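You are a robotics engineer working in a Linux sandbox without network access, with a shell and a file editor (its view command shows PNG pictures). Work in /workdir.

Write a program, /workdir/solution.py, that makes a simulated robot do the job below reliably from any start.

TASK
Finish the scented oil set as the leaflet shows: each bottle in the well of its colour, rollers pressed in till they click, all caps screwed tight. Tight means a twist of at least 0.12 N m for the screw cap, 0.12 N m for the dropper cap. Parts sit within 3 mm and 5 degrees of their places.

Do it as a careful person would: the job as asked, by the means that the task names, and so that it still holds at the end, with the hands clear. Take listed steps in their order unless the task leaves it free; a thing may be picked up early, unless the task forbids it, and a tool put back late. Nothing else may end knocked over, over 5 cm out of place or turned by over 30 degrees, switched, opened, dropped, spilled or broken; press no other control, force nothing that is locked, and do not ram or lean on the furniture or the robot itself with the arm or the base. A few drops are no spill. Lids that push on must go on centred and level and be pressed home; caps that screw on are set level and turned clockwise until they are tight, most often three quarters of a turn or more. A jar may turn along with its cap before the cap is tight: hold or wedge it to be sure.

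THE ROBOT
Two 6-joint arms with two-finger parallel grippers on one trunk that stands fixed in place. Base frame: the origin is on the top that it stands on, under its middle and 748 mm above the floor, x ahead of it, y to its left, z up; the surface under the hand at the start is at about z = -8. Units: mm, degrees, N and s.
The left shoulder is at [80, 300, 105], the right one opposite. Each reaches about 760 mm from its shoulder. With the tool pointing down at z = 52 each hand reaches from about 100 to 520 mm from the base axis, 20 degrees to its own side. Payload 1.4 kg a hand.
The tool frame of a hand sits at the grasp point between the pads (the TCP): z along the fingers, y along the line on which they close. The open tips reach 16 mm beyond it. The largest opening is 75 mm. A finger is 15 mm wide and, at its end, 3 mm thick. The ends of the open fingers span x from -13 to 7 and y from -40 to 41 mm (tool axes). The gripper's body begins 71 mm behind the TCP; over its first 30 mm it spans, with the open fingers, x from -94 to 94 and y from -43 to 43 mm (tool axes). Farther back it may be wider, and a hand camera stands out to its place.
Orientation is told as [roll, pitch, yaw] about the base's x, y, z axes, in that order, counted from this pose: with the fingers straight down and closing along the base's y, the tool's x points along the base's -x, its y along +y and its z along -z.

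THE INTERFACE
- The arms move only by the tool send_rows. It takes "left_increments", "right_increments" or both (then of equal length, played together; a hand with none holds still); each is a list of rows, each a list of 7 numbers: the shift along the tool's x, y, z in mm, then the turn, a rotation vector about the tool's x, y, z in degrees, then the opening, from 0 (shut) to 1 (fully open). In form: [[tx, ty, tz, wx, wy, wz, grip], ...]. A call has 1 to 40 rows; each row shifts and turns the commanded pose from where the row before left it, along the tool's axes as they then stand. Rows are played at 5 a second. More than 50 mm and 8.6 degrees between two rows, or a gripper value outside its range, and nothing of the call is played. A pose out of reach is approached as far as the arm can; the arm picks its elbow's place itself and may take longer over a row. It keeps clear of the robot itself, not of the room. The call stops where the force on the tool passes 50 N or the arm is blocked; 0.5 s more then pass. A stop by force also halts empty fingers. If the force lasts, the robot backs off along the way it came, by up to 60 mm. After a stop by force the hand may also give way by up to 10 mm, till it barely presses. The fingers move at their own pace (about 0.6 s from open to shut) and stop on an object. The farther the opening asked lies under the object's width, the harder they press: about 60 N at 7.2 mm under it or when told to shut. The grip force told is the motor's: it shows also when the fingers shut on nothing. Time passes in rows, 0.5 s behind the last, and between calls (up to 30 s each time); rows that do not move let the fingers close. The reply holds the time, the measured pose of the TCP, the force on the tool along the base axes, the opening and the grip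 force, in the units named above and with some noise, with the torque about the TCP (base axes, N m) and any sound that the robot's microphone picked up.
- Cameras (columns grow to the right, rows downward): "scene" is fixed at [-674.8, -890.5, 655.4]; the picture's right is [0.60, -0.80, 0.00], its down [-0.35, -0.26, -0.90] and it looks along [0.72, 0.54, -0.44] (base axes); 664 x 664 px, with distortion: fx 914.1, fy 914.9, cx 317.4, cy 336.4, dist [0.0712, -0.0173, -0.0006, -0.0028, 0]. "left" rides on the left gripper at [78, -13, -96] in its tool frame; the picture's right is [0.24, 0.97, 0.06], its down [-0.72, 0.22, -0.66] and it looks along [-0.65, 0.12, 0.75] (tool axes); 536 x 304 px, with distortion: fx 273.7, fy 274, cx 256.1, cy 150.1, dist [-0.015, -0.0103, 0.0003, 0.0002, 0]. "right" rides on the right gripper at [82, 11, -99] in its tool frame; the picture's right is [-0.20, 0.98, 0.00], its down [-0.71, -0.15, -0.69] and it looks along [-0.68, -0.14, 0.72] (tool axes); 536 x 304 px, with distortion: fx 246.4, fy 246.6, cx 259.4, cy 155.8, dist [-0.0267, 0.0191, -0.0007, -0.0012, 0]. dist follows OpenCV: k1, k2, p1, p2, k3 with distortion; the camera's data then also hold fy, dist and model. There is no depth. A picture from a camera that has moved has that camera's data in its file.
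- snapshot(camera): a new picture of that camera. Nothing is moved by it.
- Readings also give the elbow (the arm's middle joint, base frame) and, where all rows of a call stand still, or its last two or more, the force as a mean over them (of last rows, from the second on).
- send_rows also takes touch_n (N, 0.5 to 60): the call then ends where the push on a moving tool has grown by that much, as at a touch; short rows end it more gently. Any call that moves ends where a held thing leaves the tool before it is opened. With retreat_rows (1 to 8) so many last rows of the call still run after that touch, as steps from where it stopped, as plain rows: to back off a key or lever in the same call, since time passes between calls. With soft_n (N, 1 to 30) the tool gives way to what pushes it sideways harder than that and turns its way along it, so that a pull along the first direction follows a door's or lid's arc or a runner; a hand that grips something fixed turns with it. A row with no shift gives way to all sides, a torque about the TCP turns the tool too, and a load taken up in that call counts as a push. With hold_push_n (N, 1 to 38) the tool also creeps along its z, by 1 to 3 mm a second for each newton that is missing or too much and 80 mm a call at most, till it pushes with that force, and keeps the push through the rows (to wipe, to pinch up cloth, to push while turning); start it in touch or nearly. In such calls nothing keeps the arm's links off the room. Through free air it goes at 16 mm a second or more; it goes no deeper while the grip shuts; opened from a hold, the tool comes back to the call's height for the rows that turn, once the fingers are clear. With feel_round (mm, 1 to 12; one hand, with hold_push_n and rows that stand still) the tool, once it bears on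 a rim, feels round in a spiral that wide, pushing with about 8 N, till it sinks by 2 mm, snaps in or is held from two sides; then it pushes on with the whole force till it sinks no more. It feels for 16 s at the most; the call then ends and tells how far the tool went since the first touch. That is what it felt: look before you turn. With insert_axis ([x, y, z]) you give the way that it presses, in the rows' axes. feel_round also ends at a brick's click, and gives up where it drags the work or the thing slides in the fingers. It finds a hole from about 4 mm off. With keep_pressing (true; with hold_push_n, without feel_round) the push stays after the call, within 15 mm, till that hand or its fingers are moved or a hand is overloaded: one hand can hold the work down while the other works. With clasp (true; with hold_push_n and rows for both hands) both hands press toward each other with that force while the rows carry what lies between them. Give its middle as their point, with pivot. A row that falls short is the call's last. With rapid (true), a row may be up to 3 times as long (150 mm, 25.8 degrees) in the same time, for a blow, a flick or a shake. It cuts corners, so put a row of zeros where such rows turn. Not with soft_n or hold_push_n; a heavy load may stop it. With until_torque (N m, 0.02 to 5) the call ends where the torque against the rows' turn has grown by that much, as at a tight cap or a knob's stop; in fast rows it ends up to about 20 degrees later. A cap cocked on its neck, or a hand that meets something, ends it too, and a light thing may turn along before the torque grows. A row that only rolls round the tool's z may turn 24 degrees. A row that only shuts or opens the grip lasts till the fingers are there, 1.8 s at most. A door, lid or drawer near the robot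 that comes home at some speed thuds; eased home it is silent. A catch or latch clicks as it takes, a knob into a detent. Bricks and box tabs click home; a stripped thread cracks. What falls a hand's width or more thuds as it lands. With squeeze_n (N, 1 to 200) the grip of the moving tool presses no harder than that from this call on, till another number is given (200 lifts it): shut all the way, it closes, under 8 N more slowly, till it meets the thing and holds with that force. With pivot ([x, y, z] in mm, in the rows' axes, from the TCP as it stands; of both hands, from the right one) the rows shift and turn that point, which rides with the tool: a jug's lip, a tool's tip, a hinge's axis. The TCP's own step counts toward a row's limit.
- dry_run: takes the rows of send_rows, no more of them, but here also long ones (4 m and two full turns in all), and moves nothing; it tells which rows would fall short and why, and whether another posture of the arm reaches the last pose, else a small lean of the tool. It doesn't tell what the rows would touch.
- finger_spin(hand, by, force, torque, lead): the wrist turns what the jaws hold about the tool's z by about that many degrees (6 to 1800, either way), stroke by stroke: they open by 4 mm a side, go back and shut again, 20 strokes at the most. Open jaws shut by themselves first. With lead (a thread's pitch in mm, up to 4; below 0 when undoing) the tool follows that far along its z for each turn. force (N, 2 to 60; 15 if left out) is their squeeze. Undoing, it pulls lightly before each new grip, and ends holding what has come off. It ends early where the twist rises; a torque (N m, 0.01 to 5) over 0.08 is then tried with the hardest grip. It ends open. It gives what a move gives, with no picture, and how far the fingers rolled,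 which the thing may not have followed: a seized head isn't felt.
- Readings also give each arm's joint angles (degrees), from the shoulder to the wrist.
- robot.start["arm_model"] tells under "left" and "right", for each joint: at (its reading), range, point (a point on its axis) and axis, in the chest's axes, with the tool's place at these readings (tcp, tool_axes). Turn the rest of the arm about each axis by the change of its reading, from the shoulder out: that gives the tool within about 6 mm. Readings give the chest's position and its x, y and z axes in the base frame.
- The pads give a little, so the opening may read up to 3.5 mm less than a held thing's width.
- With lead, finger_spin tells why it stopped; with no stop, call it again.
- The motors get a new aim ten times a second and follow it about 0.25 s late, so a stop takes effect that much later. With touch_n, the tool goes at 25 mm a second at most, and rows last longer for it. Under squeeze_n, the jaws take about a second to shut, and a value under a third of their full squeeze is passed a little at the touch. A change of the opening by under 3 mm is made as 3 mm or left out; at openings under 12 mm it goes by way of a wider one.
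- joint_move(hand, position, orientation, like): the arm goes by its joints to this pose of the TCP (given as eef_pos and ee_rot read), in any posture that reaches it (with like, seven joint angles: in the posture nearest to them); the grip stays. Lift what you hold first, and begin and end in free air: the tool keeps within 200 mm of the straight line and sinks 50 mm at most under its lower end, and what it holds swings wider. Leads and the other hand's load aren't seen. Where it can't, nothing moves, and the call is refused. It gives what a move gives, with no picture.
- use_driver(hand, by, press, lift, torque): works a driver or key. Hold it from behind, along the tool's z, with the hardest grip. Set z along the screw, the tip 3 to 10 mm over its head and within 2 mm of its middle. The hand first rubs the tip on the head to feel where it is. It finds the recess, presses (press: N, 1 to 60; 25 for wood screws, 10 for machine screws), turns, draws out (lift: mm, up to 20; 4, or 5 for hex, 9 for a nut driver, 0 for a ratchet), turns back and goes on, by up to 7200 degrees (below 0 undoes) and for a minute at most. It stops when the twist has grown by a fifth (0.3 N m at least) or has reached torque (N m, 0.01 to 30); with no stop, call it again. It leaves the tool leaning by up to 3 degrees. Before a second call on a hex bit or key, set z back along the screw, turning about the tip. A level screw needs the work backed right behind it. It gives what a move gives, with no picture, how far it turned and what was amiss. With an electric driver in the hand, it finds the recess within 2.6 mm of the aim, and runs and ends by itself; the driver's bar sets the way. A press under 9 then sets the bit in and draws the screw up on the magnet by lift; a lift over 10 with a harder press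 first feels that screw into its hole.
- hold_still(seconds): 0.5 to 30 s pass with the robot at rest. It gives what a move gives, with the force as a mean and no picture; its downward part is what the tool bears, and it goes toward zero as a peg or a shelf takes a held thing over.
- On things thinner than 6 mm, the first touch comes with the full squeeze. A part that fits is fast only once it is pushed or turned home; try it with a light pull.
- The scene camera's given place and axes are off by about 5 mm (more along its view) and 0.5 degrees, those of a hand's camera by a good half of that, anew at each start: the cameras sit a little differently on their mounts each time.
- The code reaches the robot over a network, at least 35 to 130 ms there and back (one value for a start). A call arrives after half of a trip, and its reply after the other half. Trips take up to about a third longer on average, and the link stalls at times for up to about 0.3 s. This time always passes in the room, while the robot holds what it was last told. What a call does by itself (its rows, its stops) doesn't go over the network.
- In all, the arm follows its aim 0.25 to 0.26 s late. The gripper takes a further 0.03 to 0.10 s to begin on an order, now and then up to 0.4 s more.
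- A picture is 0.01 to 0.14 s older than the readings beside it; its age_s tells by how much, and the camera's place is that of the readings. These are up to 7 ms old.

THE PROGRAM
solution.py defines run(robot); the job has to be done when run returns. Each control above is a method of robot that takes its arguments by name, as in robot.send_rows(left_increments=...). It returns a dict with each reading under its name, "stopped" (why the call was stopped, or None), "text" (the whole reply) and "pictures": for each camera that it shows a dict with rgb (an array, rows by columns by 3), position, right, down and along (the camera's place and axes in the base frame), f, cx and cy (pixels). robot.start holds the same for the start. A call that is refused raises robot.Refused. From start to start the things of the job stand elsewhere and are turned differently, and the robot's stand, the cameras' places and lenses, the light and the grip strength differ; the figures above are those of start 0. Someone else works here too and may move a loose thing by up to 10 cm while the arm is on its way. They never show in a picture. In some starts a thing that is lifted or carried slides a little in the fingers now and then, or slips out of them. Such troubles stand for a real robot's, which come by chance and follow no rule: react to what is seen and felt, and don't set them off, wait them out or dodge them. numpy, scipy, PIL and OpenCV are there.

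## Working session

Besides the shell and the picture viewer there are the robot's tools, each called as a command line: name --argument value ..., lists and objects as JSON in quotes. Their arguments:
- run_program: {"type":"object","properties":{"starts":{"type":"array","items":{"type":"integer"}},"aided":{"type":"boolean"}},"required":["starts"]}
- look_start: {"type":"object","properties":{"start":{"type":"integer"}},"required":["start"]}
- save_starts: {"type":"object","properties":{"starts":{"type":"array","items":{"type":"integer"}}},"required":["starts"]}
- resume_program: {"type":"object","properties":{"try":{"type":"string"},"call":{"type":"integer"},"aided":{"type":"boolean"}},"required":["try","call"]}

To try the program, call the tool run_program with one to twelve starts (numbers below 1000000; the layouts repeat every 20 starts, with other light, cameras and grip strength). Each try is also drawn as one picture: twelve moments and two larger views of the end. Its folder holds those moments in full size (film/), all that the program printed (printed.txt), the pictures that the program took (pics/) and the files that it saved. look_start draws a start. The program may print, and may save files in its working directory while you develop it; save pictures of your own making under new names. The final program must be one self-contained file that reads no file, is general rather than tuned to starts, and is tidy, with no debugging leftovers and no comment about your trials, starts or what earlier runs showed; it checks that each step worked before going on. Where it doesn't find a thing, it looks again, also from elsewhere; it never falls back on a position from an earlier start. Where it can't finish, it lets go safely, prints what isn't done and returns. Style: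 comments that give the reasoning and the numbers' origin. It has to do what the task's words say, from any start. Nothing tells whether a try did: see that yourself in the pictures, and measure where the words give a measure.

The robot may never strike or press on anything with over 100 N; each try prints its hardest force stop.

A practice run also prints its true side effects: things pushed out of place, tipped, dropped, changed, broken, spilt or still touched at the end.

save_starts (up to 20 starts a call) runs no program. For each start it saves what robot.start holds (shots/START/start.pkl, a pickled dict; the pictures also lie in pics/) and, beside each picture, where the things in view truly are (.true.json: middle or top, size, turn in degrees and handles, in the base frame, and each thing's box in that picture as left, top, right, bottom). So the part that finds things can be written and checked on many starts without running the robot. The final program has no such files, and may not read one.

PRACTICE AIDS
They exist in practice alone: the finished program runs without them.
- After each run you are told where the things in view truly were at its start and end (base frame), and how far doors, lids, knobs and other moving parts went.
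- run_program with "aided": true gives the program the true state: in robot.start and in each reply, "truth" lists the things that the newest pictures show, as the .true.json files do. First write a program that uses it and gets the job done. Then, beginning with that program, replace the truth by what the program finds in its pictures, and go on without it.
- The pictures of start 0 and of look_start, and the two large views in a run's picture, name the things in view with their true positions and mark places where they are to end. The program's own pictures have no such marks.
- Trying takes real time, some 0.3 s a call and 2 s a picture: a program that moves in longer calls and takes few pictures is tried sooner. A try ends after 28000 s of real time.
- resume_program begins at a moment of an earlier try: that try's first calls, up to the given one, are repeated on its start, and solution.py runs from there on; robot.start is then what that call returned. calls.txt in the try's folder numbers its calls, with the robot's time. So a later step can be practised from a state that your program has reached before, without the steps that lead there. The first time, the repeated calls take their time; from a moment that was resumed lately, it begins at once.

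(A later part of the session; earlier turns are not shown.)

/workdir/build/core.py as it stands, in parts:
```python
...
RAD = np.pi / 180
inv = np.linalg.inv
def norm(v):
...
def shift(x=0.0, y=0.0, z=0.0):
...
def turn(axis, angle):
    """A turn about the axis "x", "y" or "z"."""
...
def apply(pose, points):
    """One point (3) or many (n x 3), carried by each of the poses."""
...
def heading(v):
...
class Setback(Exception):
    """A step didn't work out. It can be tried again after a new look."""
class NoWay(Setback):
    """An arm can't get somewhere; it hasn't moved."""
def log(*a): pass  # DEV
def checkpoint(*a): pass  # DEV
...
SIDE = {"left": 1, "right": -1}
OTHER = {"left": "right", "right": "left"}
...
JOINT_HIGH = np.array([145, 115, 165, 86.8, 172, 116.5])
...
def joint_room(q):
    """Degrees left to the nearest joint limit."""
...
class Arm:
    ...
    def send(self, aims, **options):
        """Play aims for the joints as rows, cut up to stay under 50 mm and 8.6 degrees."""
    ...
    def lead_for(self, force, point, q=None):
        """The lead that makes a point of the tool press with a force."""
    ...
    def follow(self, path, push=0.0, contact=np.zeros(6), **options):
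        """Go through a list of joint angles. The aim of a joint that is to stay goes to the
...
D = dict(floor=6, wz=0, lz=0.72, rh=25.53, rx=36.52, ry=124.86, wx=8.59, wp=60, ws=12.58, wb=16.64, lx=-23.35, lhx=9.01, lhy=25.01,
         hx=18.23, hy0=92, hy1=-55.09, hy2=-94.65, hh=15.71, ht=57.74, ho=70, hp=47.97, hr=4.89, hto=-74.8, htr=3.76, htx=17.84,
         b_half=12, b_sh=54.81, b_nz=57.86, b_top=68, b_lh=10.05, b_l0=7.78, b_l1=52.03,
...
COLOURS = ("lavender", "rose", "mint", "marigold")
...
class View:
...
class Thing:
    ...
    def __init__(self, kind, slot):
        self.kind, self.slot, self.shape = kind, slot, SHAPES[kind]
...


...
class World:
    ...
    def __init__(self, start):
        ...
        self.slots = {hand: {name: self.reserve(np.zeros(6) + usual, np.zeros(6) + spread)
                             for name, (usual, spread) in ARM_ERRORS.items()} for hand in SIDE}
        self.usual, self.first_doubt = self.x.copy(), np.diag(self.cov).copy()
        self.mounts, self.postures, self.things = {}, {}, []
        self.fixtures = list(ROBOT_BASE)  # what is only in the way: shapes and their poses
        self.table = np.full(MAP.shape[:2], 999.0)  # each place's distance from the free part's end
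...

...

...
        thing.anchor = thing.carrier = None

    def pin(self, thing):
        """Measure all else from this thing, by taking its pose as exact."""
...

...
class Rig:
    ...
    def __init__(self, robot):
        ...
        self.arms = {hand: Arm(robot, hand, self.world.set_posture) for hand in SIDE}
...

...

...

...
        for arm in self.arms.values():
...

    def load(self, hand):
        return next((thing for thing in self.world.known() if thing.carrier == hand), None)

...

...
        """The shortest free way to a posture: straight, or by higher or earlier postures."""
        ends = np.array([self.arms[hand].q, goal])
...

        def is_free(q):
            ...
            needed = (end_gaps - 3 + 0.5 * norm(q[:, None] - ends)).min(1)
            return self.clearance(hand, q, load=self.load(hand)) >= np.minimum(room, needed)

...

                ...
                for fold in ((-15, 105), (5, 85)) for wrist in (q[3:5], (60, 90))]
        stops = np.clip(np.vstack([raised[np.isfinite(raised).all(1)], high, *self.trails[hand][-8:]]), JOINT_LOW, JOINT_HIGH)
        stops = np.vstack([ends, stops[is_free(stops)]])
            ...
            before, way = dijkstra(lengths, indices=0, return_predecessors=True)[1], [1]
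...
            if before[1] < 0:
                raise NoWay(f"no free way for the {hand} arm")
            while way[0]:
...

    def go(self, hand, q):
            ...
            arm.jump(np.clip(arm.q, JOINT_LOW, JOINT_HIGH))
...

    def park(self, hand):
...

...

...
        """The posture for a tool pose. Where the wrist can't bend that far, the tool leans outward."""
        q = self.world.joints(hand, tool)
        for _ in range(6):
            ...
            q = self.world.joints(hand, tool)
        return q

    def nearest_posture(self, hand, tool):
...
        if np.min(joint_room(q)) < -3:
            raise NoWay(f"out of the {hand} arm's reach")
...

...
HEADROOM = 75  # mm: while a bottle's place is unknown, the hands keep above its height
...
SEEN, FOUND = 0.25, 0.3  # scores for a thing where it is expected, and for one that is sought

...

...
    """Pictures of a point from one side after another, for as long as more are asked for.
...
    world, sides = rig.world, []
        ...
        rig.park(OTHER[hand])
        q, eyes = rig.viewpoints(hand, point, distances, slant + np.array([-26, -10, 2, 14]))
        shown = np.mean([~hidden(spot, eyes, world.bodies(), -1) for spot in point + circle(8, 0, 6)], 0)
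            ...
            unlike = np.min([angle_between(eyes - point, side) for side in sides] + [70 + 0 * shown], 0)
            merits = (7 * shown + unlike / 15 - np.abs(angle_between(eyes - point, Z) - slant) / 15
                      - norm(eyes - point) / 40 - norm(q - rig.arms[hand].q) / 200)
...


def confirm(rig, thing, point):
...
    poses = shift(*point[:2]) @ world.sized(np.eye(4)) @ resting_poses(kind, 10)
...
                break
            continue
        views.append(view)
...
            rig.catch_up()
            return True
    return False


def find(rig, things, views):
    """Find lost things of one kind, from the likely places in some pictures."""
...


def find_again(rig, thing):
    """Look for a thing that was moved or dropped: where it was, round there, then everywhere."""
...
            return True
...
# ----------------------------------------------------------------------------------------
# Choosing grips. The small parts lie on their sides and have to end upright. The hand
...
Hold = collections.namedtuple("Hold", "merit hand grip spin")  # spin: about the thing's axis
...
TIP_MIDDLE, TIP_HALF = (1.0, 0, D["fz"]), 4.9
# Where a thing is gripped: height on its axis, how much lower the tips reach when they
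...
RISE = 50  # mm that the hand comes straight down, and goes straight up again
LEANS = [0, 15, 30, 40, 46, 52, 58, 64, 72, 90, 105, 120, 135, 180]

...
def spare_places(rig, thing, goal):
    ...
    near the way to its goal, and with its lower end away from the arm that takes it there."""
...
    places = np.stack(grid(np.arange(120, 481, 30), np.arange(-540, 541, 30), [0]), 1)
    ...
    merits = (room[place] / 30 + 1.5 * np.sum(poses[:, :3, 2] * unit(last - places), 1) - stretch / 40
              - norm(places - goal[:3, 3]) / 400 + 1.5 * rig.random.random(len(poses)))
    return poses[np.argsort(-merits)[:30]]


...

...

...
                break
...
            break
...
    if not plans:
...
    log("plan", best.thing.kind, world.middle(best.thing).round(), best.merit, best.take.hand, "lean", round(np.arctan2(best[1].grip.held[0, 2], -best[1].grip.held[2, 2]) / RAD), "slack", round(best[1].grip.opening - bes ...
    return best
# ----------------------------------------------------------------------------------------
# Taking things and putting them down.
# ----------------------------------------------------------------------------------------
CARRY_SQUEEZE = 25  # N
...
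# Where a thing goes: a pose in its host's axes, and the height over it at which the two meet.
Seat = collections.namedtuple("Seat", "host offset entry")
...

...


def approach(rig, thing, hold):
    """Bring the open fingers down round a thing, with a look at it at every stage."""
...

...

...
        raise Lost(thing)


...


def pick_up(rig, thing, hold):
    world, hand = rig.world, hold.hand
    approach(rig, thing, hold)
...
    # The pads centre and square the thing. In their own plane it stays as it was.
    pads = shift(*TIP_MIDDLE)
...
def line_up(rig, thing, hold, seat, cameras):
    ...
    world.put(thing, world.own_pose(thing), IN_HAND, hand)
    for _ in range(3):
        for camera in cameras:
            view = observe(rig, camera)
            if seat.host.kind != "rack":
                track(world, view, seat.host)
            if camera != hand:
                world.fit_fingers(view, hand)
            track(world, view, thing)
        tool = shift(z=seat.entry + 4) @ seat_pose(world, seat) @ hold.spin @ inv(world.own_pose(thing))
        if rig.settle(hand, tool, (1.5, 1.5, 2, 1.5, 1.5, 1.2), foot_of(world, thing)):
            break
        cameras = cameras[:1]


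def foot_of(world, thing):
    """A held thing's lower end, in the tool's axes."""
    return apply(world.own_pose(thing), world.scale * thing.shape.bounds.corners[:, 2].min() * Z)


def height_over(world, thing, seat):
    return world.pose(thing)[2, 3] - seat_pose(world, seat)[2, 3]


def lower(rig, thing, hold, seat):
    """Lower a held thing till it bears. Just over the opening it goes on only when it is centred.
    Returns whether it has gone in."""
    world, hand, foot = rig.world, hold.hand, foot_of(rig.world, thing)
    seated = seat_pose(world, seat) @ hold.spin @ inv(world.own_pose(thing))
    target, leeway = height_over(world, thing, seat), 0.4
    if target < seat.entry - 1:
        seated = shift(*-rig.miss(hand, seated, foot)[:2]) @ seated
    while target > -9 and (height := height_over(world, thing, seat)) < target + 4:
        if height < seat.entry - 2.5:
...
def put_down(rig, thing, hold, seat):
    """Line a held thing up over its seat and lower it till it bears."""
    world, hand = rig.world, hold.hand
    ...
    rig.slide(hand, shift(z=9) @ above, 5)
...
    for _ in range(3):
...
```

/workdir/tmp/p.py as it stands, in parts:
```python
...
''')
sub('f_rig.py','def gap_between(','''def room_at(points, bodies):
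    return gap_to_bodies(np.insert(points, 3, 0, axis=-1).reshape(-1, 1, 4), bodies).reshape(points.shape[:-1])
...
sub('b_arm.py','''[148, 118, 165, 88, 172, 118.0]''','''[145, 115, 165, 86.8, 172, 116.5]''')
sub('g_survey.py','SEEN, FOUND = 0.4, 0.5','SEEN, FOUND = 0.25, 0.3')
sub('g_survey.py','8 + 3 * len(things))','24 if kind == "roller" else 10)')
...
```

```bash
cd /workdir; cat > src/j_fasten.py <<'E'


# ----------------------------------------------------------------------------------------
# Pressing and screwing, with a grip from straight above: the wrist is too soft for it aslant.
# ----------------------------------------------------------------------------------------
FULL_SQUEEZE = 200  # N; this lifts the limit
MOST_PUSH = 42  # N: push fits take up to 32, friction takes some, and the robot stops at 50
TIGHT = 2 * 0.12  # N m: twice what is asked, as the reading scatters by 0.03
PITCH, THREAD = 2.1, 7.3  # mm that a cap sinks in one turn, and in all
SPIN_STEP = 6  # degrees a row


def stack_of(world, thing):
    """A bottle with all that is on it."""
    return [other for other in world.known() if other.kind not in ("rack", "holder")
            and norm((world.middle(other) - world.middle(thing))[:2]) < 10]


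def upright_stroke(rig, thing):
    """The holds of the hand that can turn a thing farthest, clockwise as seen from above.
    Their merit is the room that the joints have left for pushing."""
    world, strokes = rig.world, []
    grip = side_grip(thing.kind, world.scale, 0, 11)
    spins = turn("z", -np.arange(0, 720, SPIN_STEP))
    tools = world.pose(thing) @ spins @ inv(grip.held)
    for hand, arm in rig.arms.items():
        upright, q = world.joints(hand, tools), rig.leaned(hand, tools)
        good = (joint_room(upright) > -4) & (joint_room(q) > 0.2) & (np.abs(q[:, 5]) < JOINT_HIGH[5] - 3)
        if good.any():
            good[good] = rig.clearance(hand, q[good], grip.opening, stack_of(world, thing)) > 6
        merits = np.minimum(joint_room(upright), joint_room(upright + arm.lead_for(-MOST_PUSH * Z, TIP_MIDDLE, q)))
        for run in np.split(np.arange(len(good)), np.nonzero(~good)[0]):
            worth = np.sum(good[run] * np.minimum(joint_room(upright[run]) + 6, 12)) if len(run) else 0
            strokes.append((worth, [Hold(merits[k], hand, grip, spins[k]) for k in run if good[k]]))
    stroke = max(strokes, key=lambda stroke: stroke[0])[1]
    log("stroke", len(stroke), stroke and stroke[0].hand, np.round([hold.merit for hold in stroke[::6]]))  # DEV
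    if len(stroke) < 5:
        raise NoWay(f"no grip from above on the {thing.kind}")
    return stroke


def press_in(rig, thing):
    """Push a roller ever harder, till it is heard to snap in."""
    world, hold = rig.world, max(upright_stroke(rig, thing), key=lambda hold: hold.merit)
    arm = rig.arms[hold.hand]
    approach(rig, thing, hold)
    close_on(rig, thing, hold, FULL_SQUEEZE)
    tool = world.tool(hold.hand)

    def push(force):
        tool[2, 3] = world.tool(hold.hand)[2, 3]
        q = rig.leaned(hold.hand, tool)
        arm.send([q + arm.droop + arm.lead_for(-force * Z, TIP_MIDDLE, q)])
        log("  press", force, rig.miss(hold.hand, tool, TIP_MIDDLE)[:2], tool[2, 3], arm.force, arm.sounds)  # DEV

    for force in np.linspace(3, MOST_PUSH, 14):
        push(force)
        if rig.heard("snap"):
            break
    for share in (1, 0.6, 0.3, 0):  # the arm is bent, and has to straighten before it lets go
        push(share * force)
    let_go(rig, hold.hand)
    if not rig.heard("snap"):
        raise Setback("the roller didn't click")


def twist(rig, thing, hold, angles):
    """Take the hand through angles about a cap's axis, clockwise from a hold, with a light push.
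    Returns the torque that is read against it."""
    world, arm = rig.world, rig.arms[hold.hand]
    tools = world.pose(thing) @ turn("z", -np.array(angles)) @ hold.spin @ inv(hold.grip.held)
    tools[:, 2, 3] = world.tool(hold.hand)[2, 3]
    path = rig.leaned(hold.hand, tools)
    arm.follow(list(path), push=arm.lead_for(-3 * Z, TIP_MIDDLE, path), contact=None)
    return arm.moment[2]


def screw_on(rig, thing, tight_height):
    """Turn a cap stroke by stroke, with a grip that slips before it can strip the thread. Once
    the torque rises, go on in small steps with the full grip. The square well holds the bottle."""
    world, stroke = rig.world, upright_stroke(rig, thing)
    hold, span = stroke[0], SPIN_STEP * (len(stroke) - 1)
    arm, idle, torques, turned, snug_at = rig.arms[hold.hand], [0.07] * 3, [0, 0], 0, -np.inf
    approach(rig, thing, hold)
    while turned < 1.5 * 360 * THREAD / PITCH:
        angle = squeeze = 0
        while angle < span and np.mean(torques[-2:]) < TIGHT:
            snug = turned + angle < snug_at + 12
            wanted = FULL_SQUEEZE if snug or turned > 360 * THREAD / PITCH else CARRY_SQUEEZE + 5
            if squeeze < wanted:
                close_on(rig, thing, hold, squeeze := wanted)
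            angles = np.minimum(angle + (np.array([2]) if snug else SPIN_STEP * np.arange(1, 5)), span)
            reading, angle = twist(rig, thing, hold, angles), angles[-1]
            torques.append(reading - np.median(idle))  # what the free cap reads is the wrist's friction
            if torques[-1] > 0.07:
                snug_at = turned + angle
            else:
                idle.append(reading)
            if snug and len(torques) > 16 and np.percentile(torques[-16:], 20) > 0.65 * TIGHT:
                torques += [TIGHT] * 2  # the pads slip, but well over what is asked
        log("  stroke", turned, angle, arm.width, np.median(idle), (100 * np.array(torques[-24:])).astype(int) if snug_at > turned else "", arm.sounds)  # DEV
        turned += angle
        pose = world.pose(thing)
        pose[2, 3] = max(pose[2, 3] - world.scale * PITCH * angle / 360, tight_height)
        world.put(thing, pose, ON_BOTTLE)
        if np.mean(torques[-2:]) >= TIGHT:
            return let_go(rig, hold.hand)
        relax(rig, hold.hand)
        arm.grip(hold.grip.opening)
        tools = np.array([pose @ back.spin @ inv(hold.grip.held) for back in stroke[::-1]])
        arm.follow(list(rig.leaned(hold.hand, tools)))
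        rig.settle(hold.hand, tools[-1], (1, 1, 1.5, 2.5, 2.5, 4), TIP_MIDDLE)
    raise Setback(f"the {thing.kind} doesn't get tight")
E
cat > src/k_job.py <<'E'


# ----------------------------------------------------------------------------------------
# The job, in the leaflet's order: bottles, rollers, screw caps, dropper cap.
# ----------------------------------------------------------------------------------------
PARTS = {**dict.fromkeys(COLOURS, 1), "cap": 3, "dropper": 1, "roller": 3}  # big ones are sought first
# Heights over a bottle's foot at which a part first meets it, rests loosely, and is home.
HEIGHTS = {"roller": (76, 69.3, 68), "cap": (77.3, 63.3, 63.3 - THREAD), "dropper": (122, 67.8, 67.8 - THREAD)}
IN_WELL = [0.35, 0.35, 0.1, 0.2, 0.2, 1.2]  # the play of a bottle in its well
TRIES = 14  # for each part, regrips included


class Job:
    def __init__(self, robot):
        self.rig = Rig(robot)
        self.world = self.rig.world
        self.troubles = (Setback, robot.Refused)
        self.todo = {"bottle": list(COLOURS), "roller": list(COLOURS[:3]), "cap": list(COLOURS[:3]), "dropper": ["marigold"]}
        self.rack = self.wells = self.bottles = None
        self.loose = []  # the parts that aren't in place yet
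        self.placed = {}  # the others, by step and colour

    def survey(self):
        self.rack, views = calibrate(self.rig)
        map_room(self.world, self.rack, views)
        self.wells = read_labels(self.world, self.rack, views)
        self.loose = [self.world.add(kind) for kind, count in PARTS.items() for _ in range(count)]
        self.bottles = {thing.kind: thing for thing in self.loose if thing.kind in COLOURS}
        for kind in PARTS:
            find(self.rig, [thing for thing in self.loose if thing.kind == kind], views)
        self.rig.park_both()

    def seat(self, step, colour):
        scale = self.world.scale
        if step == "bottle":
            return Seat(self.rack, shift(*scale * self.wells[colour]), scale * (D["rh"] - D["floor"]))
        meets, rests, _ = scale * np.array(HEIGHTS[step])
        return Seat(self.bottles[colour], shift(z=rests), meets - rests)

    def recentre(self, colour):
        """A bottle that has been touched may stand anywhere within its well's play."""
        self.world.put(self.bottles[colour], seat_pose(self.world, self.seat("bottle", colour)), IN_WELL)

    def bring(self, step):
        """Carry whichever part is easiest, to its place or to where it can be gripped better."""
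        rig, world = self.rig, self.world
        things = [thing for thing in self.loose if thing.kind == step or step == "bottle" and thing.kind in COLOURS]
        for thing in things:
            if thing.anchor is None and (step == "bottle" or thing.last_seen is not None
                                         or all(other.anchor is None for other in things)):
                find_again(rig, thing)
                rig.park_both()
        seats = {colour: self.seat(step, colour) for colour in self.todo[step]}
        options = [(thing, colour) for thing in things for colour in seats
                   if thing.anchor is not None and thing.kind in (step, colour)]
        if not options:
            raise Setback(f"no {step} was found")
        carry = plan_carry(rig, options, seats, self.loose)
        thing, origin = carry.thing, world.pose(carry.thing)
        rig.forget_sounds()
        pick_up(rig, thing, carry.take)
        try:
            put_down(rig, thing, carry.give, seats[carry.colour] if carry.colour else table_seat(world, self.rack, carry.spare))
        except (Lost, Slipped):
            raise
        except self.troubles:
            put_back(rig, thing, carry.take, table_seat(world, self.rack, origin))
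            raise
        let_go(rig, carry.give.hand)
        if carry.colour:
            self.loose.remove(thing)
            self.placed[step, carry.colour] = thing
        else:
            world.put(thing, carry.spare, ON_TABLE)

    def measure(self, step, colour):
        """Look at a part that was put in place. Returns how high it is over where it rests loosely."""
        world, thing = self.world, self.placed[step, colour]
        self.recentre(colour)
        seat, scores = self.seat(step, colour), []
        world.put(thing, seat_pose(world, seat), [0.6, 0.6, 5, 0, 0, 1.5])
        for view in itertools.islice(views_round(self.rig, world.middle(thing) + 8 * Z, [180, 230, 290], 58), 4):
            if step != "bottle":
                track(world, view, seat.host)
            scores.append(track(world, view, thing) or 0)
            if sum(score > SEEN for score in scores) == 2:
                self.rig.park_both()
                log("measure", step, colour, height_over(world, thing, seat))  # DEV
                return height_over(world, thing, seat)
        raise Lost(thing)

    def finish(self, step, colour):
        """Press or screw a part home, and make sure that it is."""
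        rig, thing = self.rig, self.placed[step, colour]
        height = self.measure(step, colour)
        if step == "bottle":
            if height > 2:
                raise Setback(f"the {colour} bottle isn't down in its well")
        elif step == "roller":
            if not rig.heard("snap"):
                press_in(rig, thing)
        else:
            depth = self.world.scale * THREAD
            screw_on(rig, thing, self.world.pose(thing)[2, 3] - height - depth)
            if self.measure(step, colour) > 2.5 - depth:
                raise Setback(f"the {colour} bottle's {step} is tight too high up")
        self.recentre(colour)
        self.todo[step].remove(colour)

    def recover(self, trouble):
        """Empty the hands and take them out of the way. What has gone astray counts as lost."""
        print(f"Setback: {trouble}")
        log("SETBACK", trouble)  # DEV
        astray = [self.rig.load(hand) for hand in SIDE] + [getattr(trouble, "thing", None)]
        for thing in filter(None, astray):
            self.world.lose(thing)
            self.placed = {key: other for key, other in self.placed.items() if other is not thing}
            self.loose += [thing] * (thing not in self.loose)
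        for hand in SIDE:
            with contextlib.suppress(*self.troubles):
                if self.world.tool(hand)[2, 3] < 130:
                    let_go(self.rig, hand)
        with contextlib.suppress(*self.troubles):
            self.rig.park_both()

    def do_one(self, step):
        for _ in range(TRIES):
            try:
                colour = next((colour for colour in self.todo[step] if (step, colour) in self.placed), None)
                if colour:
                    return self.finish(step, colour)
                self.rig.park_both()
                checkpoint(self, "JOB " + step)  # DEV
                self.bring(step)
            except self.troubles as trouble:
                self.recover(trouble)
        raise Setback(f"gave up on a {step}")

    def work(self):
        if self.rack is None:  # DEV
            self.survey()
        for step, colours in self.todo.items():
            while colours:
                self.do_one(step)
        self.rig.park_both()


def run(robot):
    job = Job(robot)
    try:
        job.work()
    except job.troubles as trouble:
        job.recover(trouble)
    left = [f"{step} ({colour})" for step, colours in job.todo.items() for colour in colours]
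    print("Not done: " + ", ".join(left) if left else "The set is finished.")
E
cat > tmp/e1.py <<'E'
import sys;sys.path.insert(0,'dev')
from ed import *
# world
sub('d_world.py','self.anchor = self.carrier = None','self.anchor = self.carrier = self.last_seen = None')
sub('d_world.py','    def pin(self','''    def lose(self, thing):
        if thing.anchor is not None:
            thing.last_seen = self.middle(thing) * [1, 1, 0]
        thing.anchor = thing.carrier = None

    def pin(self''')
# rig
sub('f_rig.py','for hand in SIDE}\n\n    def look','for hand in SIDE}\n        self.trails = {hand: [] for hand in SIDE}  # the postures by which each arm came\n\n    def look')
sub('f_rig.py','    def load(self','''    def heard(self, sound):
        return any(sound in arm.sounds for arm in self.arms.values())

    def forget_sounds(self):
        for arm in self.arms.values():
            arm.sounds = ""

    def load(self''')
sub('f_rig.py','def route(self, hand, goal):','def route(self, hand, goal, room=ROOM):')
sub('f_rig.py','straight, or by postures that are higher.','straight, or by higher or earlier postures.')
sub('f_rig.py','np.minimum(ROOM, needed)','np.minimum(room, needed)')
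sub('f_rig.py','all(1)], high])','all(1)], high, *self.trails[hand][-8:]])')
sub('f_rig.py','''            if before[1] < 0:
''','''            if before[1] < 0 and room == ROOM:
                return self.route(hand, goal, ROOM / 2.5)
            if before[1] < 0:
''')
sub('f_rig.py','''        arm.follow(self.route(hand, q) + [q])
''','''        way = self.route(hand, q)
        self.trails[hand] += way
        arm.follow(way + [q])
''')
between('f_rig.py','    def nearest_posture','        q = self.world','''    def park_both(self):
        with contextlib.suppress(NoWay):  # the right arm may be in its way
            self.park("left")
        self.park("right")
        self.park("left")

    def leaned(self, hand, tool):
        """The posture for a tool pose. Where the wrist can't bend that far, the tool leans outward."""
''')
sub('f_rig.py','''        if np.min(joint_room(q)) < -3:''','''        return q

    def nearest_posture(self, hand, tool):
        q = self.leaned(hand, tool)
        if np.min(joint_room(q)) < -3:''')
# survey
sub('g_survey.py','def views_round(rig, point, distances):\n    """Pictures of a point from one side after another, for as long as more are asked for."""','def views_round(rig, point, distances, slant=38):\n    """Pictures of a point from one side after another, for as long as more are asked for.\n    `slant` is the best angle of sight from the vertical."""')
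sub('g_survey.py','[12, 28, 40, 52])','slant + np.array([-26, -10, 2, 14]))')
sub('g_survey.py','Z) - 38) / 15','Z) - slant) / 15')
between('g_survey.py','def confirm','def find(','''def confirm(rig, thing, point):
    """Look closely whether such a thing rests at a point, and if so, enter its pose. One picture
    may be spoilt by glare or by something in the way."""
    world, kind, views, misses = rig.world, thing.kind, [], 0
    poses = shift(*point[:2]) @ world.sized(np.eye(4)) @ resting_poses(kind, 10)
    for view in itertools.islice(views_round(rig, point, [165, 195, 235, 290, 360]), 5):
        found = best_pose([view], kind, poses, world.bodies(), 13, 1.0)
        log("confirm", kind, point.round(), np.array([found.score, found.edges, found.colour]), int(found.count), (apply(found.pose, MIDDLE[kind] * Z) - point).round(), round(heading(found.pose[:3, 2])))  # DEV
        if found.score < 0.75 * FOUND:
            misses += 1 if views or found.score > 0.4 * FOUND else 2
            if misses > 1:
                break
            continue
        views.append(view)
        if len(views) > 2 and (found := best_pose(views, kind, poses, world.bodies(), 13, 1.0)).score > FOUND:
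            world.put(thing, rigid(found.pose), ON_TABLE)
            for earlier in views[::-1]:
                world.enter(earlier)
                track(world, earlier, thing)
            rig.catch_up()
            return True
    return False


''')
sub('g_survey.py','SEEN, FOUND =','ON_TABLE = [2, 2, 0.2, 0, 0, 5]  # how well the pose of a thing is known when it has been found\nSEEN, FOUND =')
between('g_survey.py','    place = rig.world.middle(thing)',None,'''    if thing.last_seen is not None:
        place = thing.last_seen + LOOKS[thing.kind][1] * Z
        if confirm(rig, thing, place) or find(rig, [thing], list(itertools.islice(views_round(rig, place, [330, 380], 26), 5))):
            return True
    offset = rig.random.uniform(-10, 10)
    return find(rig, [thing], sweep(rig, "left", offset) + sweep(rig, "right", offset))
''')
sub('f_rig.py','        self.trails = ','        self.random = np.random.default_rng(0)  # so that a second try differs from the first\n        self.trails = ')
# plan
sub('h_plan.py','world, random = rig.world, np.random.default_rng(len(rig.world.x))','world = rig.world')
sub('h_plan.py','* random.random','* rig.random.random')
sub('h_plan.py','135, 180]  # DEV','135, 180]')
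between('h_plan.py','def plan_carry',None,'''def plan_carry(rig, options, seats, loose):
    """The best carry, out of pairs of a thing and a colour's seat. Where no grip serves at both
    ends, the thing goes to a spare place; where there is no grip at all, its neighbour does."""
    world = rig.world

    def holds_at(thing, pose, rise=RISE):
        return holds(rig, thing, pose, all_grips(thing.kind, world.scale), rise)

    here, there, plans = {}, {}, []
    for thing, colour in options:
        if thing not in here:
            here[thing] = holds_at(thing, world.pose(thing))
        if colour not in there:
            there[colour] = holds_at(thing, seat_pose(world, seats[colour]), seats[colour].entry + 25)
        if direct := best_carry(here[thing], there[colour]):
            plans.append(Carry(*direct, thing, colour, None))
    thing, colour = max(options, key=lambda option: len(here[option[0]]))
    goal = seat_pose(world, seats[colour])
    if not here[thing]:
        neighbours = [(norm(world.middle(other) - world.middle(stuck)), other) for stuck in here
                      for other in loose if other not in here and other.anchor is not None]
        for distance, thing in sorted(neighbours, key=lambda pair: pair[0]):
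            here[thing], there[colour] = holds_at(thing, world.pose(thing)) if distance < 110 else {}, None
            if here[thing]:
                break
    for pose in spare_places(rig, thing, goal) if here[thing] else []:
        if any(plan.merit > GOOD_ENOUGH for plan in plans):
            break
        between = holds_at(thing, pose)
        if first := best_carry(here[thing], between):
            second = first if there[colour] is None else best_carry(between, there[colour])
            plans.append(Carry(min(first[0], second[0] if second else -20) - 2, *first[1:], thing, None, pose))
    if not plans:
        raise NoWay(f"no grip on the {options[0][0].kind}")
    best = max(plans, key=lambda plan: plan.merit)
    log("plan", best.thing.kind, world.middle(best.thing).round(), best.merit, best.take.hand, "lean", round(np.arctan2(best[1].grip.held[0, 2], -best[1].grip.held[2, 2]) / RAD), "slack", round(best[1].grip.opening - best[1].grip.width), "w", round(best[1].grip.width), best[1].merit, best[2].merit, len(plans), best.colour or best.spare[:2, 3].round())  # DEV
    return best
''')
sub('h_plan.py','TIP_MIDDLE, TIP_HALF =','Carry = collections.namedtuple("Carry", "merit take give thing colour spare")\nGOOD_ENOUGH = 7.5  # the merit of a carry with some mm of room and some degrees for the joints\nTIP_MIDDLE, TIP_HALF =')
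# skill
between('i_skill.py','def pick_up','    # The pads centre','''def check_held(rig, thing, hold):
    if not -5 < rig.arms[hold.hand].width - hold.grip.width < 2:  # the pads give a little
        raise Lost(thing)


def close_on(rig, thing, hold, squeeze):
    rig.arms[hold.hand].grip(0, squeeze_n=squeeze)
    check_held(rig, thing, hold)


def pick_up(rig, thing, hold):
    world, hand = rig.world, hold.hand
    approach(rig, thing, hold)
    close_on(rig, thing, hold, CARRY_SQUEEZE)
    log("gripped", rig.arms[hand].width, hold.grip.width)  # DEV
''')
sub('i_skill.py','\n\nIN_HAND = [1.2, 0.25, 1.2, 0.7, 1.5, 0.7]\n','')
sub('i_skill.py','CARRY_SQUEEZE = 25  # N\n','''CARRY_SQUEEZE = 25  # N
# How well the pose of a thing is known between the pads, and on a bottle.
IN_HAND, ON_BOTTLE = [1.2, 0.25, 1.2, 0.7, 1.5, 0.7], [0.6, 0.6, 2, 0, 0, 0]
''')
sub('i_skill.py','def approach(','''def table_seat(world, rack, pose):
    return Seat(rack, inv(world.pose(rack)) @ pose, 0)


def approach(''')
between('i_skill.py','    for _ in range(3):\n        line_up',None,'''    for _ in range(3):
        check_held(rig, thing, hold)
        line_up(rig, thing, hold, seat, cameras)
        if lower(rig, thing, hold, seat) or not seat.entry or tap_round(rig, thing, hold, seat) and lower(rig, thing, hold, seat):
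            log("down", thing.kind, height_over(world, thing, seat))  # DEV
            return
        rig.slide(hand, shift(z=5) @ world.tool(hand), 3)
    raise Setback(f"the {thing.kind} doesn't go in")


def put_back(rig, thing, hold, seat):
    """Return a thing to where it was taken, for a fresh grip."""
    with contextlib.suppress(NoWay):
        rig.slide(hold.hand, shift(z=RISE) @ rig.world.tool(hold.hand))
    put_down(rig, thing, hold, seat)
    let_go(rig, hold.hand)
    rig.world.put(thing, seat_pose(rig.world, seat), ON_TABLE)


def relax(rig, hand):
    """Stop pressing, or the hand would spring away as it opens."""
    rig.arms[hand].follow([rig.arms[hand].q], contact=None, **SOFT)


def let_go(rig, hand):
    world, arm, thing = rig.world, rig.arms[hand], rig.load(hand)
    relax(rig, hand)
    if thing:
        world.put(thing, world.pose(thing), ON_TABLE)
    arm.grip(arm.width + 9)
    rig.slide(hand, shift(z=RISE) @ world.tool(hand), 6)
''')
sub('i_skill.py',' till it bears. Returns its height over the seat."""',' till it bears."""')
sub('i_skill.py','cameras = [OTHER[hand]] * watch(rig, hand, apply(world.tool(hand), foot_of(world, thing))) + [hand]','watched = seat.entry > 0 and watch(rig, hand, apply(world.tool(hand), foot_of(world, thing)))\n    cameras = [OTHER[hand], hand] if watched else [hand]')
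E
python3 tmp/e1.py; ./build.sh; cat > tmp/s_full.py <<'E'
import sys;sys.path[:0]=['/workdir/build','/workdir/dev']
from go import *
CK=None
def run(robot):
    t=time.time();core.print=lambda *a:core.log('PRINT',*a)
    if CK: r,job=begin(robot,'/workdir/runs/'+CK)
    else: r=begin(robot);job=Job(r)
    job.troubles=(Setback,)
    try: job.work()
    except Setback as e: print(e)
    core.checkpoint(job,'END');print({k:v for k,v in job.todo.items() if v},round(time.time()-t))
E
cp tmp/s_full.py solution.py; python3 -m pyflakes build/core.py 2>&1 | head; ls cache | tr '\n' ' '; python3 - <<'E'
import sys;sys.path[:0]=['/workdir/build','/workdir/dev']
from dv import *
for k in (6,'t6'):
    x=load(k);print(type(x),[type(y) for y in x][:6])
print(x[0] if isinstance(x,list) else '')
E
```

```text
python3.13: No module named pyflakes
0.pkl 1.pkl 10.pkl 11.pkl 12.pkl 13.pkl 14.pkl 15.pkl 16.pkl 17.pkl 18.pkl 19.pkl 2.pkl 3.pkl 4.pkl 5.pkl 6.pkl 7.pkl 8.pkl 9.pkl c0.pkl c10.pkl c13.pkl c16.pkl c18.pkl c3.pkl c5.pkl c9.pkl t0.pkl t1.pkl t10.pkl t11.pkl t12.pkl t13.pkl t14.pkl t15.pkl t16.pkl t17.pkl t18.pkl t19.pkl t2.pkl t3.pkl t4.pkl t5.pkl t6.pkl t7.pkl t8.pkl t9.pkl <class 'dict'> [<class 'str'>, <class 'str'>, <class 'str'>, <class 'str'>, <class 'str'>, <class 'str'>]
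<class 'dict'> [<class 'str'>, <class 'str'>, <class 'str'>, <class 'str'>, <class 'str'>, <class 'str'>]
```

```bash
cd /workdir; python3 - <<'E'
import sys;sys.path[:0]=['/workdir/build','/workdir/dev']
from dv import *
for k in (6,'t6'):
    x=load(k);print({a:type(b).__name__ for a,b in x.items()})
print([t.kind for t in x['rig'].world.known()])
for v in x.values():
    if isinstance(v,list) and isinstance(v[0],dict): print(len(v),[t for t in v if t['kind']=='roller'])
E
```

```text
{'start': 'dict', 'w': 'World', 'fingers': 'list', 'views': 'list', 'close': 'list', 'truth': 'list', 'holder': 'ndarray'}
{'start': 'dict', 'w': 'World', 'fingers': 'list', 'views': 'list', 'close': 'list', 'truth': 'list', 'holder': 'ndarray'}Traceback (most recent call last):
  File "<stdin>", line 5, in <module>
KeyError: 'rig'
```

run_program --starts '[0,3,16,5]' --aided true

```text
start 0: the program ran to its end; ended at 1597 s after 1079 calls; force stops 0; side effects: none; picture: runs/022_start0/film.png
truly, at the start (base frame, mm): lavender oil bottle middle [445.0, -69.0, 25.0], turned -160.0 degrees; rose oil bottle middle [180.0, -6.0, 25.0], turned -168.0 degrees; mint oil bottle middle [222.0, 9.0, 25.0], turned -88.0 degrees; marigold oil bottle middle [388.0, 117.0, 27.0], turned -35.0 degrees; screw cap middle [122.0, -543.0, 3.0], turned 76.0 degrees; roller insert middle [416.0, -208.0, -1.0], turned -83.0 degrees; screw cap middle [310.0, -224.0, 3.0], turned -91.0 degrees; roller insert middle [221.0, -379.0, -1.0], turned -42.0 degrees; screw cap middle [203.0, -531.0, 3.0], turned -143.0 degrees; dropper cap middle [335.0, -338.0, 4.0], turned -168.0 degrees; leaflet middle [561.0, -281.0, 133.0], turned -109.0 degrees; camomile jar middle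 [712.0, 309.0, 67.0], turned -70.0 degrees; mint jar middle [559.0, -597.0, 67.0], turned -170.0 degrees
truly, at the end (base frame, mm): lavender oil bottle middle [297.0, -24.0, 31.0], turned -104.0 degrees; rose oil bottle middle [283.0, -81.0, 31.0], turned 166.0 degrees; marigold oil bottle middle [254.0, -194.0, 33.0], turned -104.0 degrees; roller insert middle [163.0, 30.0, -1.0], turned -60.0 degrees; screw cap middle [122.0, -543.0, 3.0], turned 76.0 degrees; roller insert middle [297.0, -24.0, 67.0], turned -129.0 degrees; screw cap middle [310.0, -224.0, 3.0], turned -91.0 degrees; roller insert middle [221.0, -379.0, -1.0], turned -42.0 degrees; screw cap middle [203.0, -531.0, 3.0], turned -143.0 degrees; dropper cap middle [335.0, -338.0, 4.0], turned -168.0 degrees; lavender jar middle [423.0, -712.0, 62.0], turned -133.0 degrees; leaflet middle [561.0, -281.0, 133.0], turned -109.0 degrees; mint jar middle [559.0, -597.0, 67.0], turned -170.0 degrees
gave up on a roller
{'roller': ['rose', 'mint'], 'cap': ['lavender', 'rose', 'mint'], 'dropper': ['marigold']} 1186

start 3: the program crashed; ended at 692 s after 468 calls; force stops 0; side effects: none; picture: runs/022_start3/film.png
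truly, at the start (base frame, mm): lavender oil bottle middle [404.0, 75.0, 30.0], turned -34.0 degrees; rose oil bottle middle [507.0, 371.0, 30.0], turned -45.0 degrees; mint oil bottle middle [284.0, 151.0, 30.0], turned -83.0 degrees; marigold oil bottle middle [195.0, 109.0, 32.0], turned -91.0 degrees; roller insert middle [431.0, -180.0, 4.0], turned 157.0 degrees; screw cap middle [422.0, -70.0, 8.0], turned -55.0 degrees; roller insert middle [513.0, 9.0, 4.0], turned 23.0 degrees; screw cap middle [233.0, -187.0, 8.0], turned -13.0 degrees; roller insert middle [252.0, 108.0, 4.0], turned -117.0 degrees; screw cap middle [231.0, 46.0, 8.0], turned 73.0 degrees; dropper cap middle [337.0, -124.0, 9.0], turned 139.0 degrees; mint jar middle [686.0, -288.0, 68.0], turned -154.0 degrees; lavender jar middle [642.0, -456.0, 60.0], turned -39.0 degrees; leaflet middle [649.0, 26.0, 128.0], turned -89.0 degrees
truly, at the end (base frame, mm): lavender oil bottle middle [346.0, 211.0, 36.0], turned -3.0 degrees; rose oil bottle middle [343.0, 153.0, 36.0], turned -3.0 degrees; mint oil bottle middle [340.0, 95.0, 36.0], turned -93.0 degrees; marigold oil bottle middle [337.0, 38.0, 38.0], turned -93.0 degrees; roller insert middle [431.0, -180.0, 4.0], turned 157.0 degrees; screw cap middle [422.0, -70.0, 8.0], turned -55.0 degrees; roller insert middle [513.0, 9.0, 4.0], turned 23.0 degrees; roller insert middle [246.0, 202.0, 4.0], turned 84.0 degrees; screw cap middle [231.0, 46.0, 8.0], turned 73.0 degrees; dropper cap middle [337.0, -124.0, 9.0], turned 139.0 degrees; leaflet middle [649.0, 26.0, 128.0], turned -89.0 degrees
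^
  File "/workdir/build/core.py", line 1943, in put_down
    rig.go(hand, rig.nearest_posture(hand, shift(z=25) @ above))
    ~~~~~~^^^^^^^^^^^^^^^^^^^^^^^^^^^^^^^^^^^^^^^^^^^^^^^^^^^^^^
  File "/workdir/build/core.py", line 1372, in go
    arm.follow(way + [q])
    ~~~~~~~~~~^^^^^^^^^^^
  File "/workdir/build/core.py", line 277, in follow
    self.send(np.add(aims, push), **options)
    ~~~~~~~~~^^^^^^^^^^^^^^^^^^^^^^^^^^^^^^^
  File "/workdir/build/core.py", line 261, in send
    raise (Slipped if "left the tool" in reason else Setback)(f"the {self.hand} arm was stopped: {reason}")
core.Setback: the left arm was stopped: left hand out of reach, approached as far as the arm can

During handling of the above exception, another exception occurred:

Traceback (most recent call last):
  File "solution.py", line 9, in run
    try: job.work()
         ~~~~~~~~^^
  File "/workdir/build/core.py", line 2234, in work
    self.do_one(step)
    ~~~~~~~~~~~^^^^^^
  File "/workdir/build/core.py", line 2226, in do_one
    self.recover(trouble)
    ~~~~~~~~~~~~^^^^^^^^^
  File "/workdir/build/core.py", line 2214, in recover
    self.rig.park_both()
    ~~~~~~~~~~~~~~~~~~^^
  File "/workdir/build/core.py", line 1381, in park_both
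    self.park("left")
    ~~~~~~~~~^^^^^^^^
  File "/workdir/build/core.py", line 1377, in park
    self.go(hand, q)
    ~~~~~~~^^^^^^^^^
  File "/workdir/build/core.py", line 1369, in go
    arm.jump(np.clip(arm.q, JOINT_LOW, JOINT_HIGH))
    ~~~~~~~~^^^^^^^^^^^^^^^^^^^^^^^^^^^^^^^^^^^^^^^
  File "/workdir/build/core.py", line 230, in jump
    self.note(self.robot.joint_move(
              ~~~~~~~~~~~~~~~~~~~~~^
  File "/workdir/dev/rec.py", line 13, in call
    try: r=getattr(s.r,name)(**k)
           ~~~~~~~~~~~~~~~~~^^^^^
Refused: it found no way there; nothing moved

start 16: the program ran to its end; ended at 727 s after 468 calls; force stops 0; side effects: none; picture: runs/022_start16/film.png
truly, at the start (base frame, mm): lavender oil bottle middle [444.0, 139.0, 28.0], turned -35.0 degrees; rose oil bottle middle [359.0, 188.0, 28.0], turned 125.0 degrees; mint oil bottle middle [224.0, 187.0, 28.0], turned 140.0 degrees; marigold oil bottle middle [287.0, 456.0, 30.0], turned 176.0 degrees; roller insert middle [184.0, -178.0, 3.0], turned -177.0 degrees; screw cap middle [248.0, 13.0, 7.0], turned 164.0 degrees; roller insert middle [270.0, -130.0, 3.0], turned -95.0 degrees; screw cap middle [482.0, -59.0, 7.0], turned 17.0 degrees; roller insert middle [220.0, -46.0, 3.0], turned 179.0 degrees; screw cap middle [442.0, -14.0, 7.0], turned -83.0 degrees; dropper cap middle [162.0, -258.0, 8.0], turned 58.0 degrees; mint jar middle [675.0, -242.0, 65.0], turned -36.0 degrees; leaflet middle [620.0, 102.0, 129.0], turned -88.0 degrees; lavender jar middle [754.0, -435.0, 64.0], turned -59.0 degrees; camomile jar middle [585.0, 643.0, 65.0], turned -59.0 degrees
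truly, at the end (base frame, mm): lavender oil bottle middle [292.0, 194.0, 34.0], turned 6.0 degrees; rose oil bottle middle [297.0, 138.0, 34.0], turned -174.0 degrees; mint oil bottle middle [302.0, 81.0, 34.0], turned -174.0 degrees; marigold oil bottle middle [458.0, 48.0, 11.0], turned -17.0 degrees; roller insert middle [268.0, -192.0, 3.0], turned -89.0 degrees; screw cap middle [248.0, 13.0, 7.0], turned 164.0 degrees; roller insert middle [270.0, -130.0, 3.0], turned -95.0 degrees; screw cap middle [482.0, -59.0, 7.0], turned 17.0 degrees; roller insert middle [220.0, -46.0, 3.0], turned 179.0 degrees; screw cap middle [442.0, -14.0, 7.0], turned -83.0 degrees; dropper cap middle [162.0, -258.0, 8.0], turned 58.0 degrees; camomile jar middle [585.0, 643.0, 65.0], turned -59.0 degrees
gave up on a bottle
{'bottle': ['marigold'], 'roller': ['lavender', 'rose', 'mint'], 'cap': ['lavender', 'rose', 'mint'], 'dropper': ['marigold']} 674

start 5: the program ran to its end; ended at 990 s after 685 calls; force stops 0; side effects: none; picture: runs/022_start5/film.png
truly, at the start (base frame, mm): lavender oil bottle middle [82.0, 125.0, 29.0], turned 166.0 degrees; rose oil bottle middle [167.0, 189.0, 29.0], turned -163.0 degrees; mint oil bottle middle [166.0, 32.0, 29.0], turned -67.0 degrees; marigold oil bottle middle [299.0, 151.0, 31.0], turned 115.0 degrees; roller insert middle [147.0, -155.0, 2.0], turned 68.0 degrees; screw cap middle [148.0, -206.0, 6.0], turned -37.0 degrees; roller insert middle [92.0, -447.0, 2.0], turned -30.0 degrees; screw cap middle [204.0, -377.0, 6.0], turned -100.0 degrees; roller insert middle [138.0, -87.0, 2.0], turned -105.0 degrees; screw cap middle [372.0, -311.0, 6.0], turned -54.0 degrees; dropper cap middle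 [328.0, -72.0, 7.0], turned 7.0 degrees; camomile jar middle [568.0, 393.0, 71.0], turned -110.0 degrees; leaflet middle [554.0, -126.0, 127.0], turned -99.0 degrees; mint jar middle [606.0, -473.0, 71.0], turned -70.0 degrees; lavender jar middle [544.0, -624.0, 60.0], turned -46.0 degrees
truly, at the end (base frame, mm): lavender oil bottle middle [239.0, 8.0, 35.0], turned 179.0 degrees; rose oil bottle middle [237.0, -53.0, 35.0], turned -1.0 degrees; mint oil bottle middle [237.0, -114.0, 35.0], turned -91.0 degrees; marigold oil bottle middle [235.0, -176.0, 37.0], turned 89.0 degrees; roller insert middle [147.0, -155.0, 2.0], turned 68.0 degrees; screw cap middle [148.0, -206.0, 6.0], turned -37.0 degrees; roller insert middle [91.0, -450.0, 1.0], turned 58.0 degrees; screw cap middle [204.0, -377.0, 6.0], turned -100.0 degrees; roller insert middle [237.0, -53.0, 73.0], turned -172.0 degrees; screw cap middle [372.0, -311.0, 6.0], turned -54.0 degrees; dropper cap middle [328.0, -72.0, 7.0], turned 7.0 degrees; lavender jar middle [544.0, -624.0, 60.0], turned -46.0 degrees; mint jar middle [606.0, -473.0, 71.0], turned -70.0 degrees
gave up on a roller
{'roller': ['lavender', 'mint'], 'cap': ['lavender', 'rose', 'mint'], 'dropper': ['marigold']} 774
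```

```bash
cd /workdir; cat > dev/sm <<'E'
#!/usr/bin/env python3
"""sm RUN [from to]: one-line story of a run"""
import sys,re,glob
for d in sorted(glob.glob('/workdir/runs/'+sys.argv[1]+('' if 'start' in sys.argv[1] else '_*'))):
    a,b=(int(x) for x in (sys.argv[2:]+['0','99999'][len(sys.argv)-2:]));o=[];taps=0;last=None
    for l in open(d+'/log.txt'):
        w=re.sub(r'[\[\]]',' ',l).split()
        if not w or not w[0].isdigit() or len(w)<2 or not a<=int(w[0])<=b: continue
        s=None
        if w[1]=='tap': taps+=1
        if w[1]=='plan': s=f"{w[2][:3]}>{w[17][:3] if len(w)==18 else 'spare'} {w[7][0]}{w[9]} m{float(w[6]):.0f}"
        if w[1]=='down' and taps: s=f'taps{taps}';taps=0
        if w[1]=='SETBACK': s='!'+' '.join(x for x in w[2:9] if x not in('the','arm','was','it','for'))+(f' taps{taps}' if taps else '');taps=0
        if w[1]=='measure': s=f'h{float(w[4]):.1f}'
        if s and s!=last: o.append(s if s[0] in 'ht' else w[0]+':'+s)
        last=s or last
    print(d.split('/')[-1],' '.join(o))
E
chmod +x dev/sm; dev/sm 022; grep -h STOP runs/022*/log.txt | cut -c1-330
```

```text
022_start0 185:min>min r0 m14 h-0.2 232:ros>ros r0 m13 h-0.3 276:lav>lav r-15 m13 h-0.1 327:mar>mar l-30 m12 taps1 h0.7 379:rol>lav r-58 m11 h-0.1 455:rol>spare r180 m7 493:rol>ros l72 m9 534:!left stopped: left hand 539:rol>ros l72 m9 576:!left stopped: left hand 581:rol>ros l72 m9 624:!left stopped: left hand 632:rol>ros l72 m9 679:!left stopped: left hand 684:rol>ros l72 m9 717:!left stopped: left hand 721:rol>ros l72 m9 756:!left stopped: left hand 760:rol>ros l72 m9 802:!left stopped: left hand 807:rol>ros l72 m9 850:!left stopped: left hand 855:rol>ros l72 m9 905:!left stopped: left hand 910:rol>ros l72 m9 967:!left stopped: left hand 971:rol>ros l72 m9 976:!roller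 isn't where 987:rol>ros l72 m9 1035:!left stopped: left hand 1040:rol>ros l72 m9 1075:!left stopped: left hand
022_start16 192:ros>ros l0 m14 h0.0 238:min>min l0 m14 h-0.3 337:mar>mar l0 m13 394:!marigold isn't where 426:lav>lav l-15 m13 h-0.5 468:!no grip on marigold
022_start3 186:min>min l0 m14 h-0.0 236:mar>mar l0 m14 h-2.4 279:lav>lav l-15 m13 h-0.2 322:ros>ros l-15 m13 h-0.2 370:rol>lav l64 m11 464:!left stopped: left hand taps5
022_start5 183:min>min r0 m14 h-4.5 228:lav>lav l0 m14 278:!left stopped: left hand 286:lav>lav l0 m14 h-0.1 330:ros>ros l0 m13 h-2.8 375:mar>mar r-30 m12 h1.1 425:rol>ros l58 m11 h1.7 491:rol>lav r58 m10 499:!right stopped: right hand 504:rol>lav r58 m10 514:!right stopped: right hand 519:rol>lav r58 m10 526:!right stopped: right hand 531:rol>lav r58 m10 539:!right stopped: right hand 544:rol>lav r58 m10 553:!right stopped: right hand 558:rol>lav r58 m10 566:!right stopped: right hand 571:rol>lav r58 m10 580:!right stopped: right hand 585:rol>lav r58 m10 593:!right stopped: right hand 598:rol>lav r58 m10 608:!right stopped: right hand 613:rol>lav r58 m10 622:!right stopped: right hand 627:rol>lav r58 m10 637:!right stopped: right hand 642:rol>lav r58 m10 651:!right stopped: right hand 656:rol>lav r58 m10 666:!right stopped: right hand 671:rol>lav r58 m10 680:!right stopped: right hand
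511 STOP ["left hand out of reach, approached as far as the arm can: row 1 (row 1: the arm would meet the robot's body; short by 1.0 mm and 0.0 degrees)"]
555 STOP ["left hand out of reach, approached as far as the arm can: row 1 (row 1: the arm would meet the robot's body; short by 2.0 mm and 0.0 degrees)"]
599 STOP ["left hand out of reach, approached as far as the arm can: row 1 (row 1: the arm would meet the robot's body; short by 2.0 mm and 1.0 degrees)"]
658 STOP ["left hand out of reach, approached as far as the arm can: row 1 (row 1: the arm would meet the robot's body; short by 1.0 mm and 1.0 degrees)"]
696 STOP ["left hand out of reach, approached as far as the arm can: row 4 (row 4: the arm would meet the robot's body; short by 1.0 mm and 0.0 degrees)"]
733 STOP ["left hand out of reach, approached as far as the arm can: row 4 (row 4: the arm would meet the robot's body; short by 1.0 mm and 0.0 degrees)"]
777 STOP ["left hand out of reach, approached as far as the arm can: row 1 (row 1: the arm would meet the robot's body; short by 7.0 mm and 2.0 degrees)"]
830 STOP ["left hand out of reach, approached as far as the arm can: row 1 (row 1: the arm would meet the robot's body; short by 3.0 mm and 0.0 degrees)"]
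883 STOP ["left hand out of reach, approached as far as the arm can: row 1 (row 1: the arm would meet the robot's body; short by 1.0 mm and 0.0 degrees)"]
926 STOP ["left hand out of reach, approached as far as the arm can: row 4 (row 4: the arm would meet the robot's body; short by 1.0 mm and 0.0 degrees)"]
1015 STOP ["left hand out of reach, approached as far as the arm can: row 1 (row 1: the arm would meet the robot's body; short by 1.0 mm and 0.0 degrees)"]
1054 STOP ["left hand out of reach, approached as far as the arm can: row 4 (row 4: the arm would meet the robot's body; short by 1.0 mm and 0.0 degrees)"]
464 STOP ['left hand out of reach, approached as far as the arm can: row 19 (row 19: the arm would meet the other arm; short by 3.0 mm and 6.0 degrees)']
255 STOP ["left hand out of reach, approached as far as the arm can: row 1 (row 1: the arm would meet the robot's body; short by 0.0 mm and 0.0 degrees)"]
499 STOP ["right hand out of reach, approached as far as the arm can: row 1 (row 1: the arm would meet the robot's body; short by 3.0 mm and 1.0 degrees)"]
514 STOP ["right hand out of reach, approached as far as the arm can: row 4 (row 4: the arm would meet the robot's body; short by 2.0 mm and 0.0 degrees)"]
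526 STOP ["right hand out of reach, approached as far as the arm can: row 4 (row 4: the arm would meet the robot's body; short by 1.0 mm and 0.0 degrees)"]
539 STOP ["right hand out of reach, approached as far as the arm can: row 1 (row 1: the arm would meet the robot's body; short by 4.0 mm and 2.0 degrees)"]
553 STOP ["right hand out of reach, approached as far as the arm can: row 1 (row 1: the arm would meet the robot's body; short by 2.0 mm and 1.0 degrees)"]
566 STOP ["right hand out of reach, approached as far as the arm can: row 1 (row 1: the arm would meet the robot's body; short by 1.0 mm and 1.0 degrees)"]
580 STOP ["right hand out of reach, approached as far as the arm can: row 1 (row 1: the arm would meet the robot's body; short by 1.0 mm and 0.0 degrees)"]
593 STOP ["right hand out of reach, approached as far as the arm can: row 1 (row 1: the arm would meet the robot's body; short by 2.0 mm and 1.0 degrees)"]
608 STOP ["right hand out of reach, approached as far as the arm can: row 1 (row 1: the arm would meet the robot's body; short by 4.0 mm and 1.0 degrees)"]
622 STOP ["right hand out of reach, approached as far as the arm can: row 1 (row 1: the arm would meet the robot's body; short by 1.0 mm and 0.0 degrees)"]
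637 STOP ["right hand out of reach, approached as far as the arm can: row 1 (row 1: the arm would meet the robot's body; short by 3.0 mm and 1.0 degrees)"]
651 STOP ["right hand out of reach, approached as far as the arm can: row 1 (row 1: the arm would meet the robot's body; short by 1.0 mm and 1.0 degrees)"]
666 STOP ["right hand out of reach, approached as far as the arm can: row 1 (row 1: the arm would meet the robot's body; short by 2.0 mm and 1.0 degrees)"]
680 STOP ["right hand out of reach, approached as far as the arm can: row 1 (row 1: the arm would meet the robot's body; short by 1.0 mm and 0.0 degrees)"]
```

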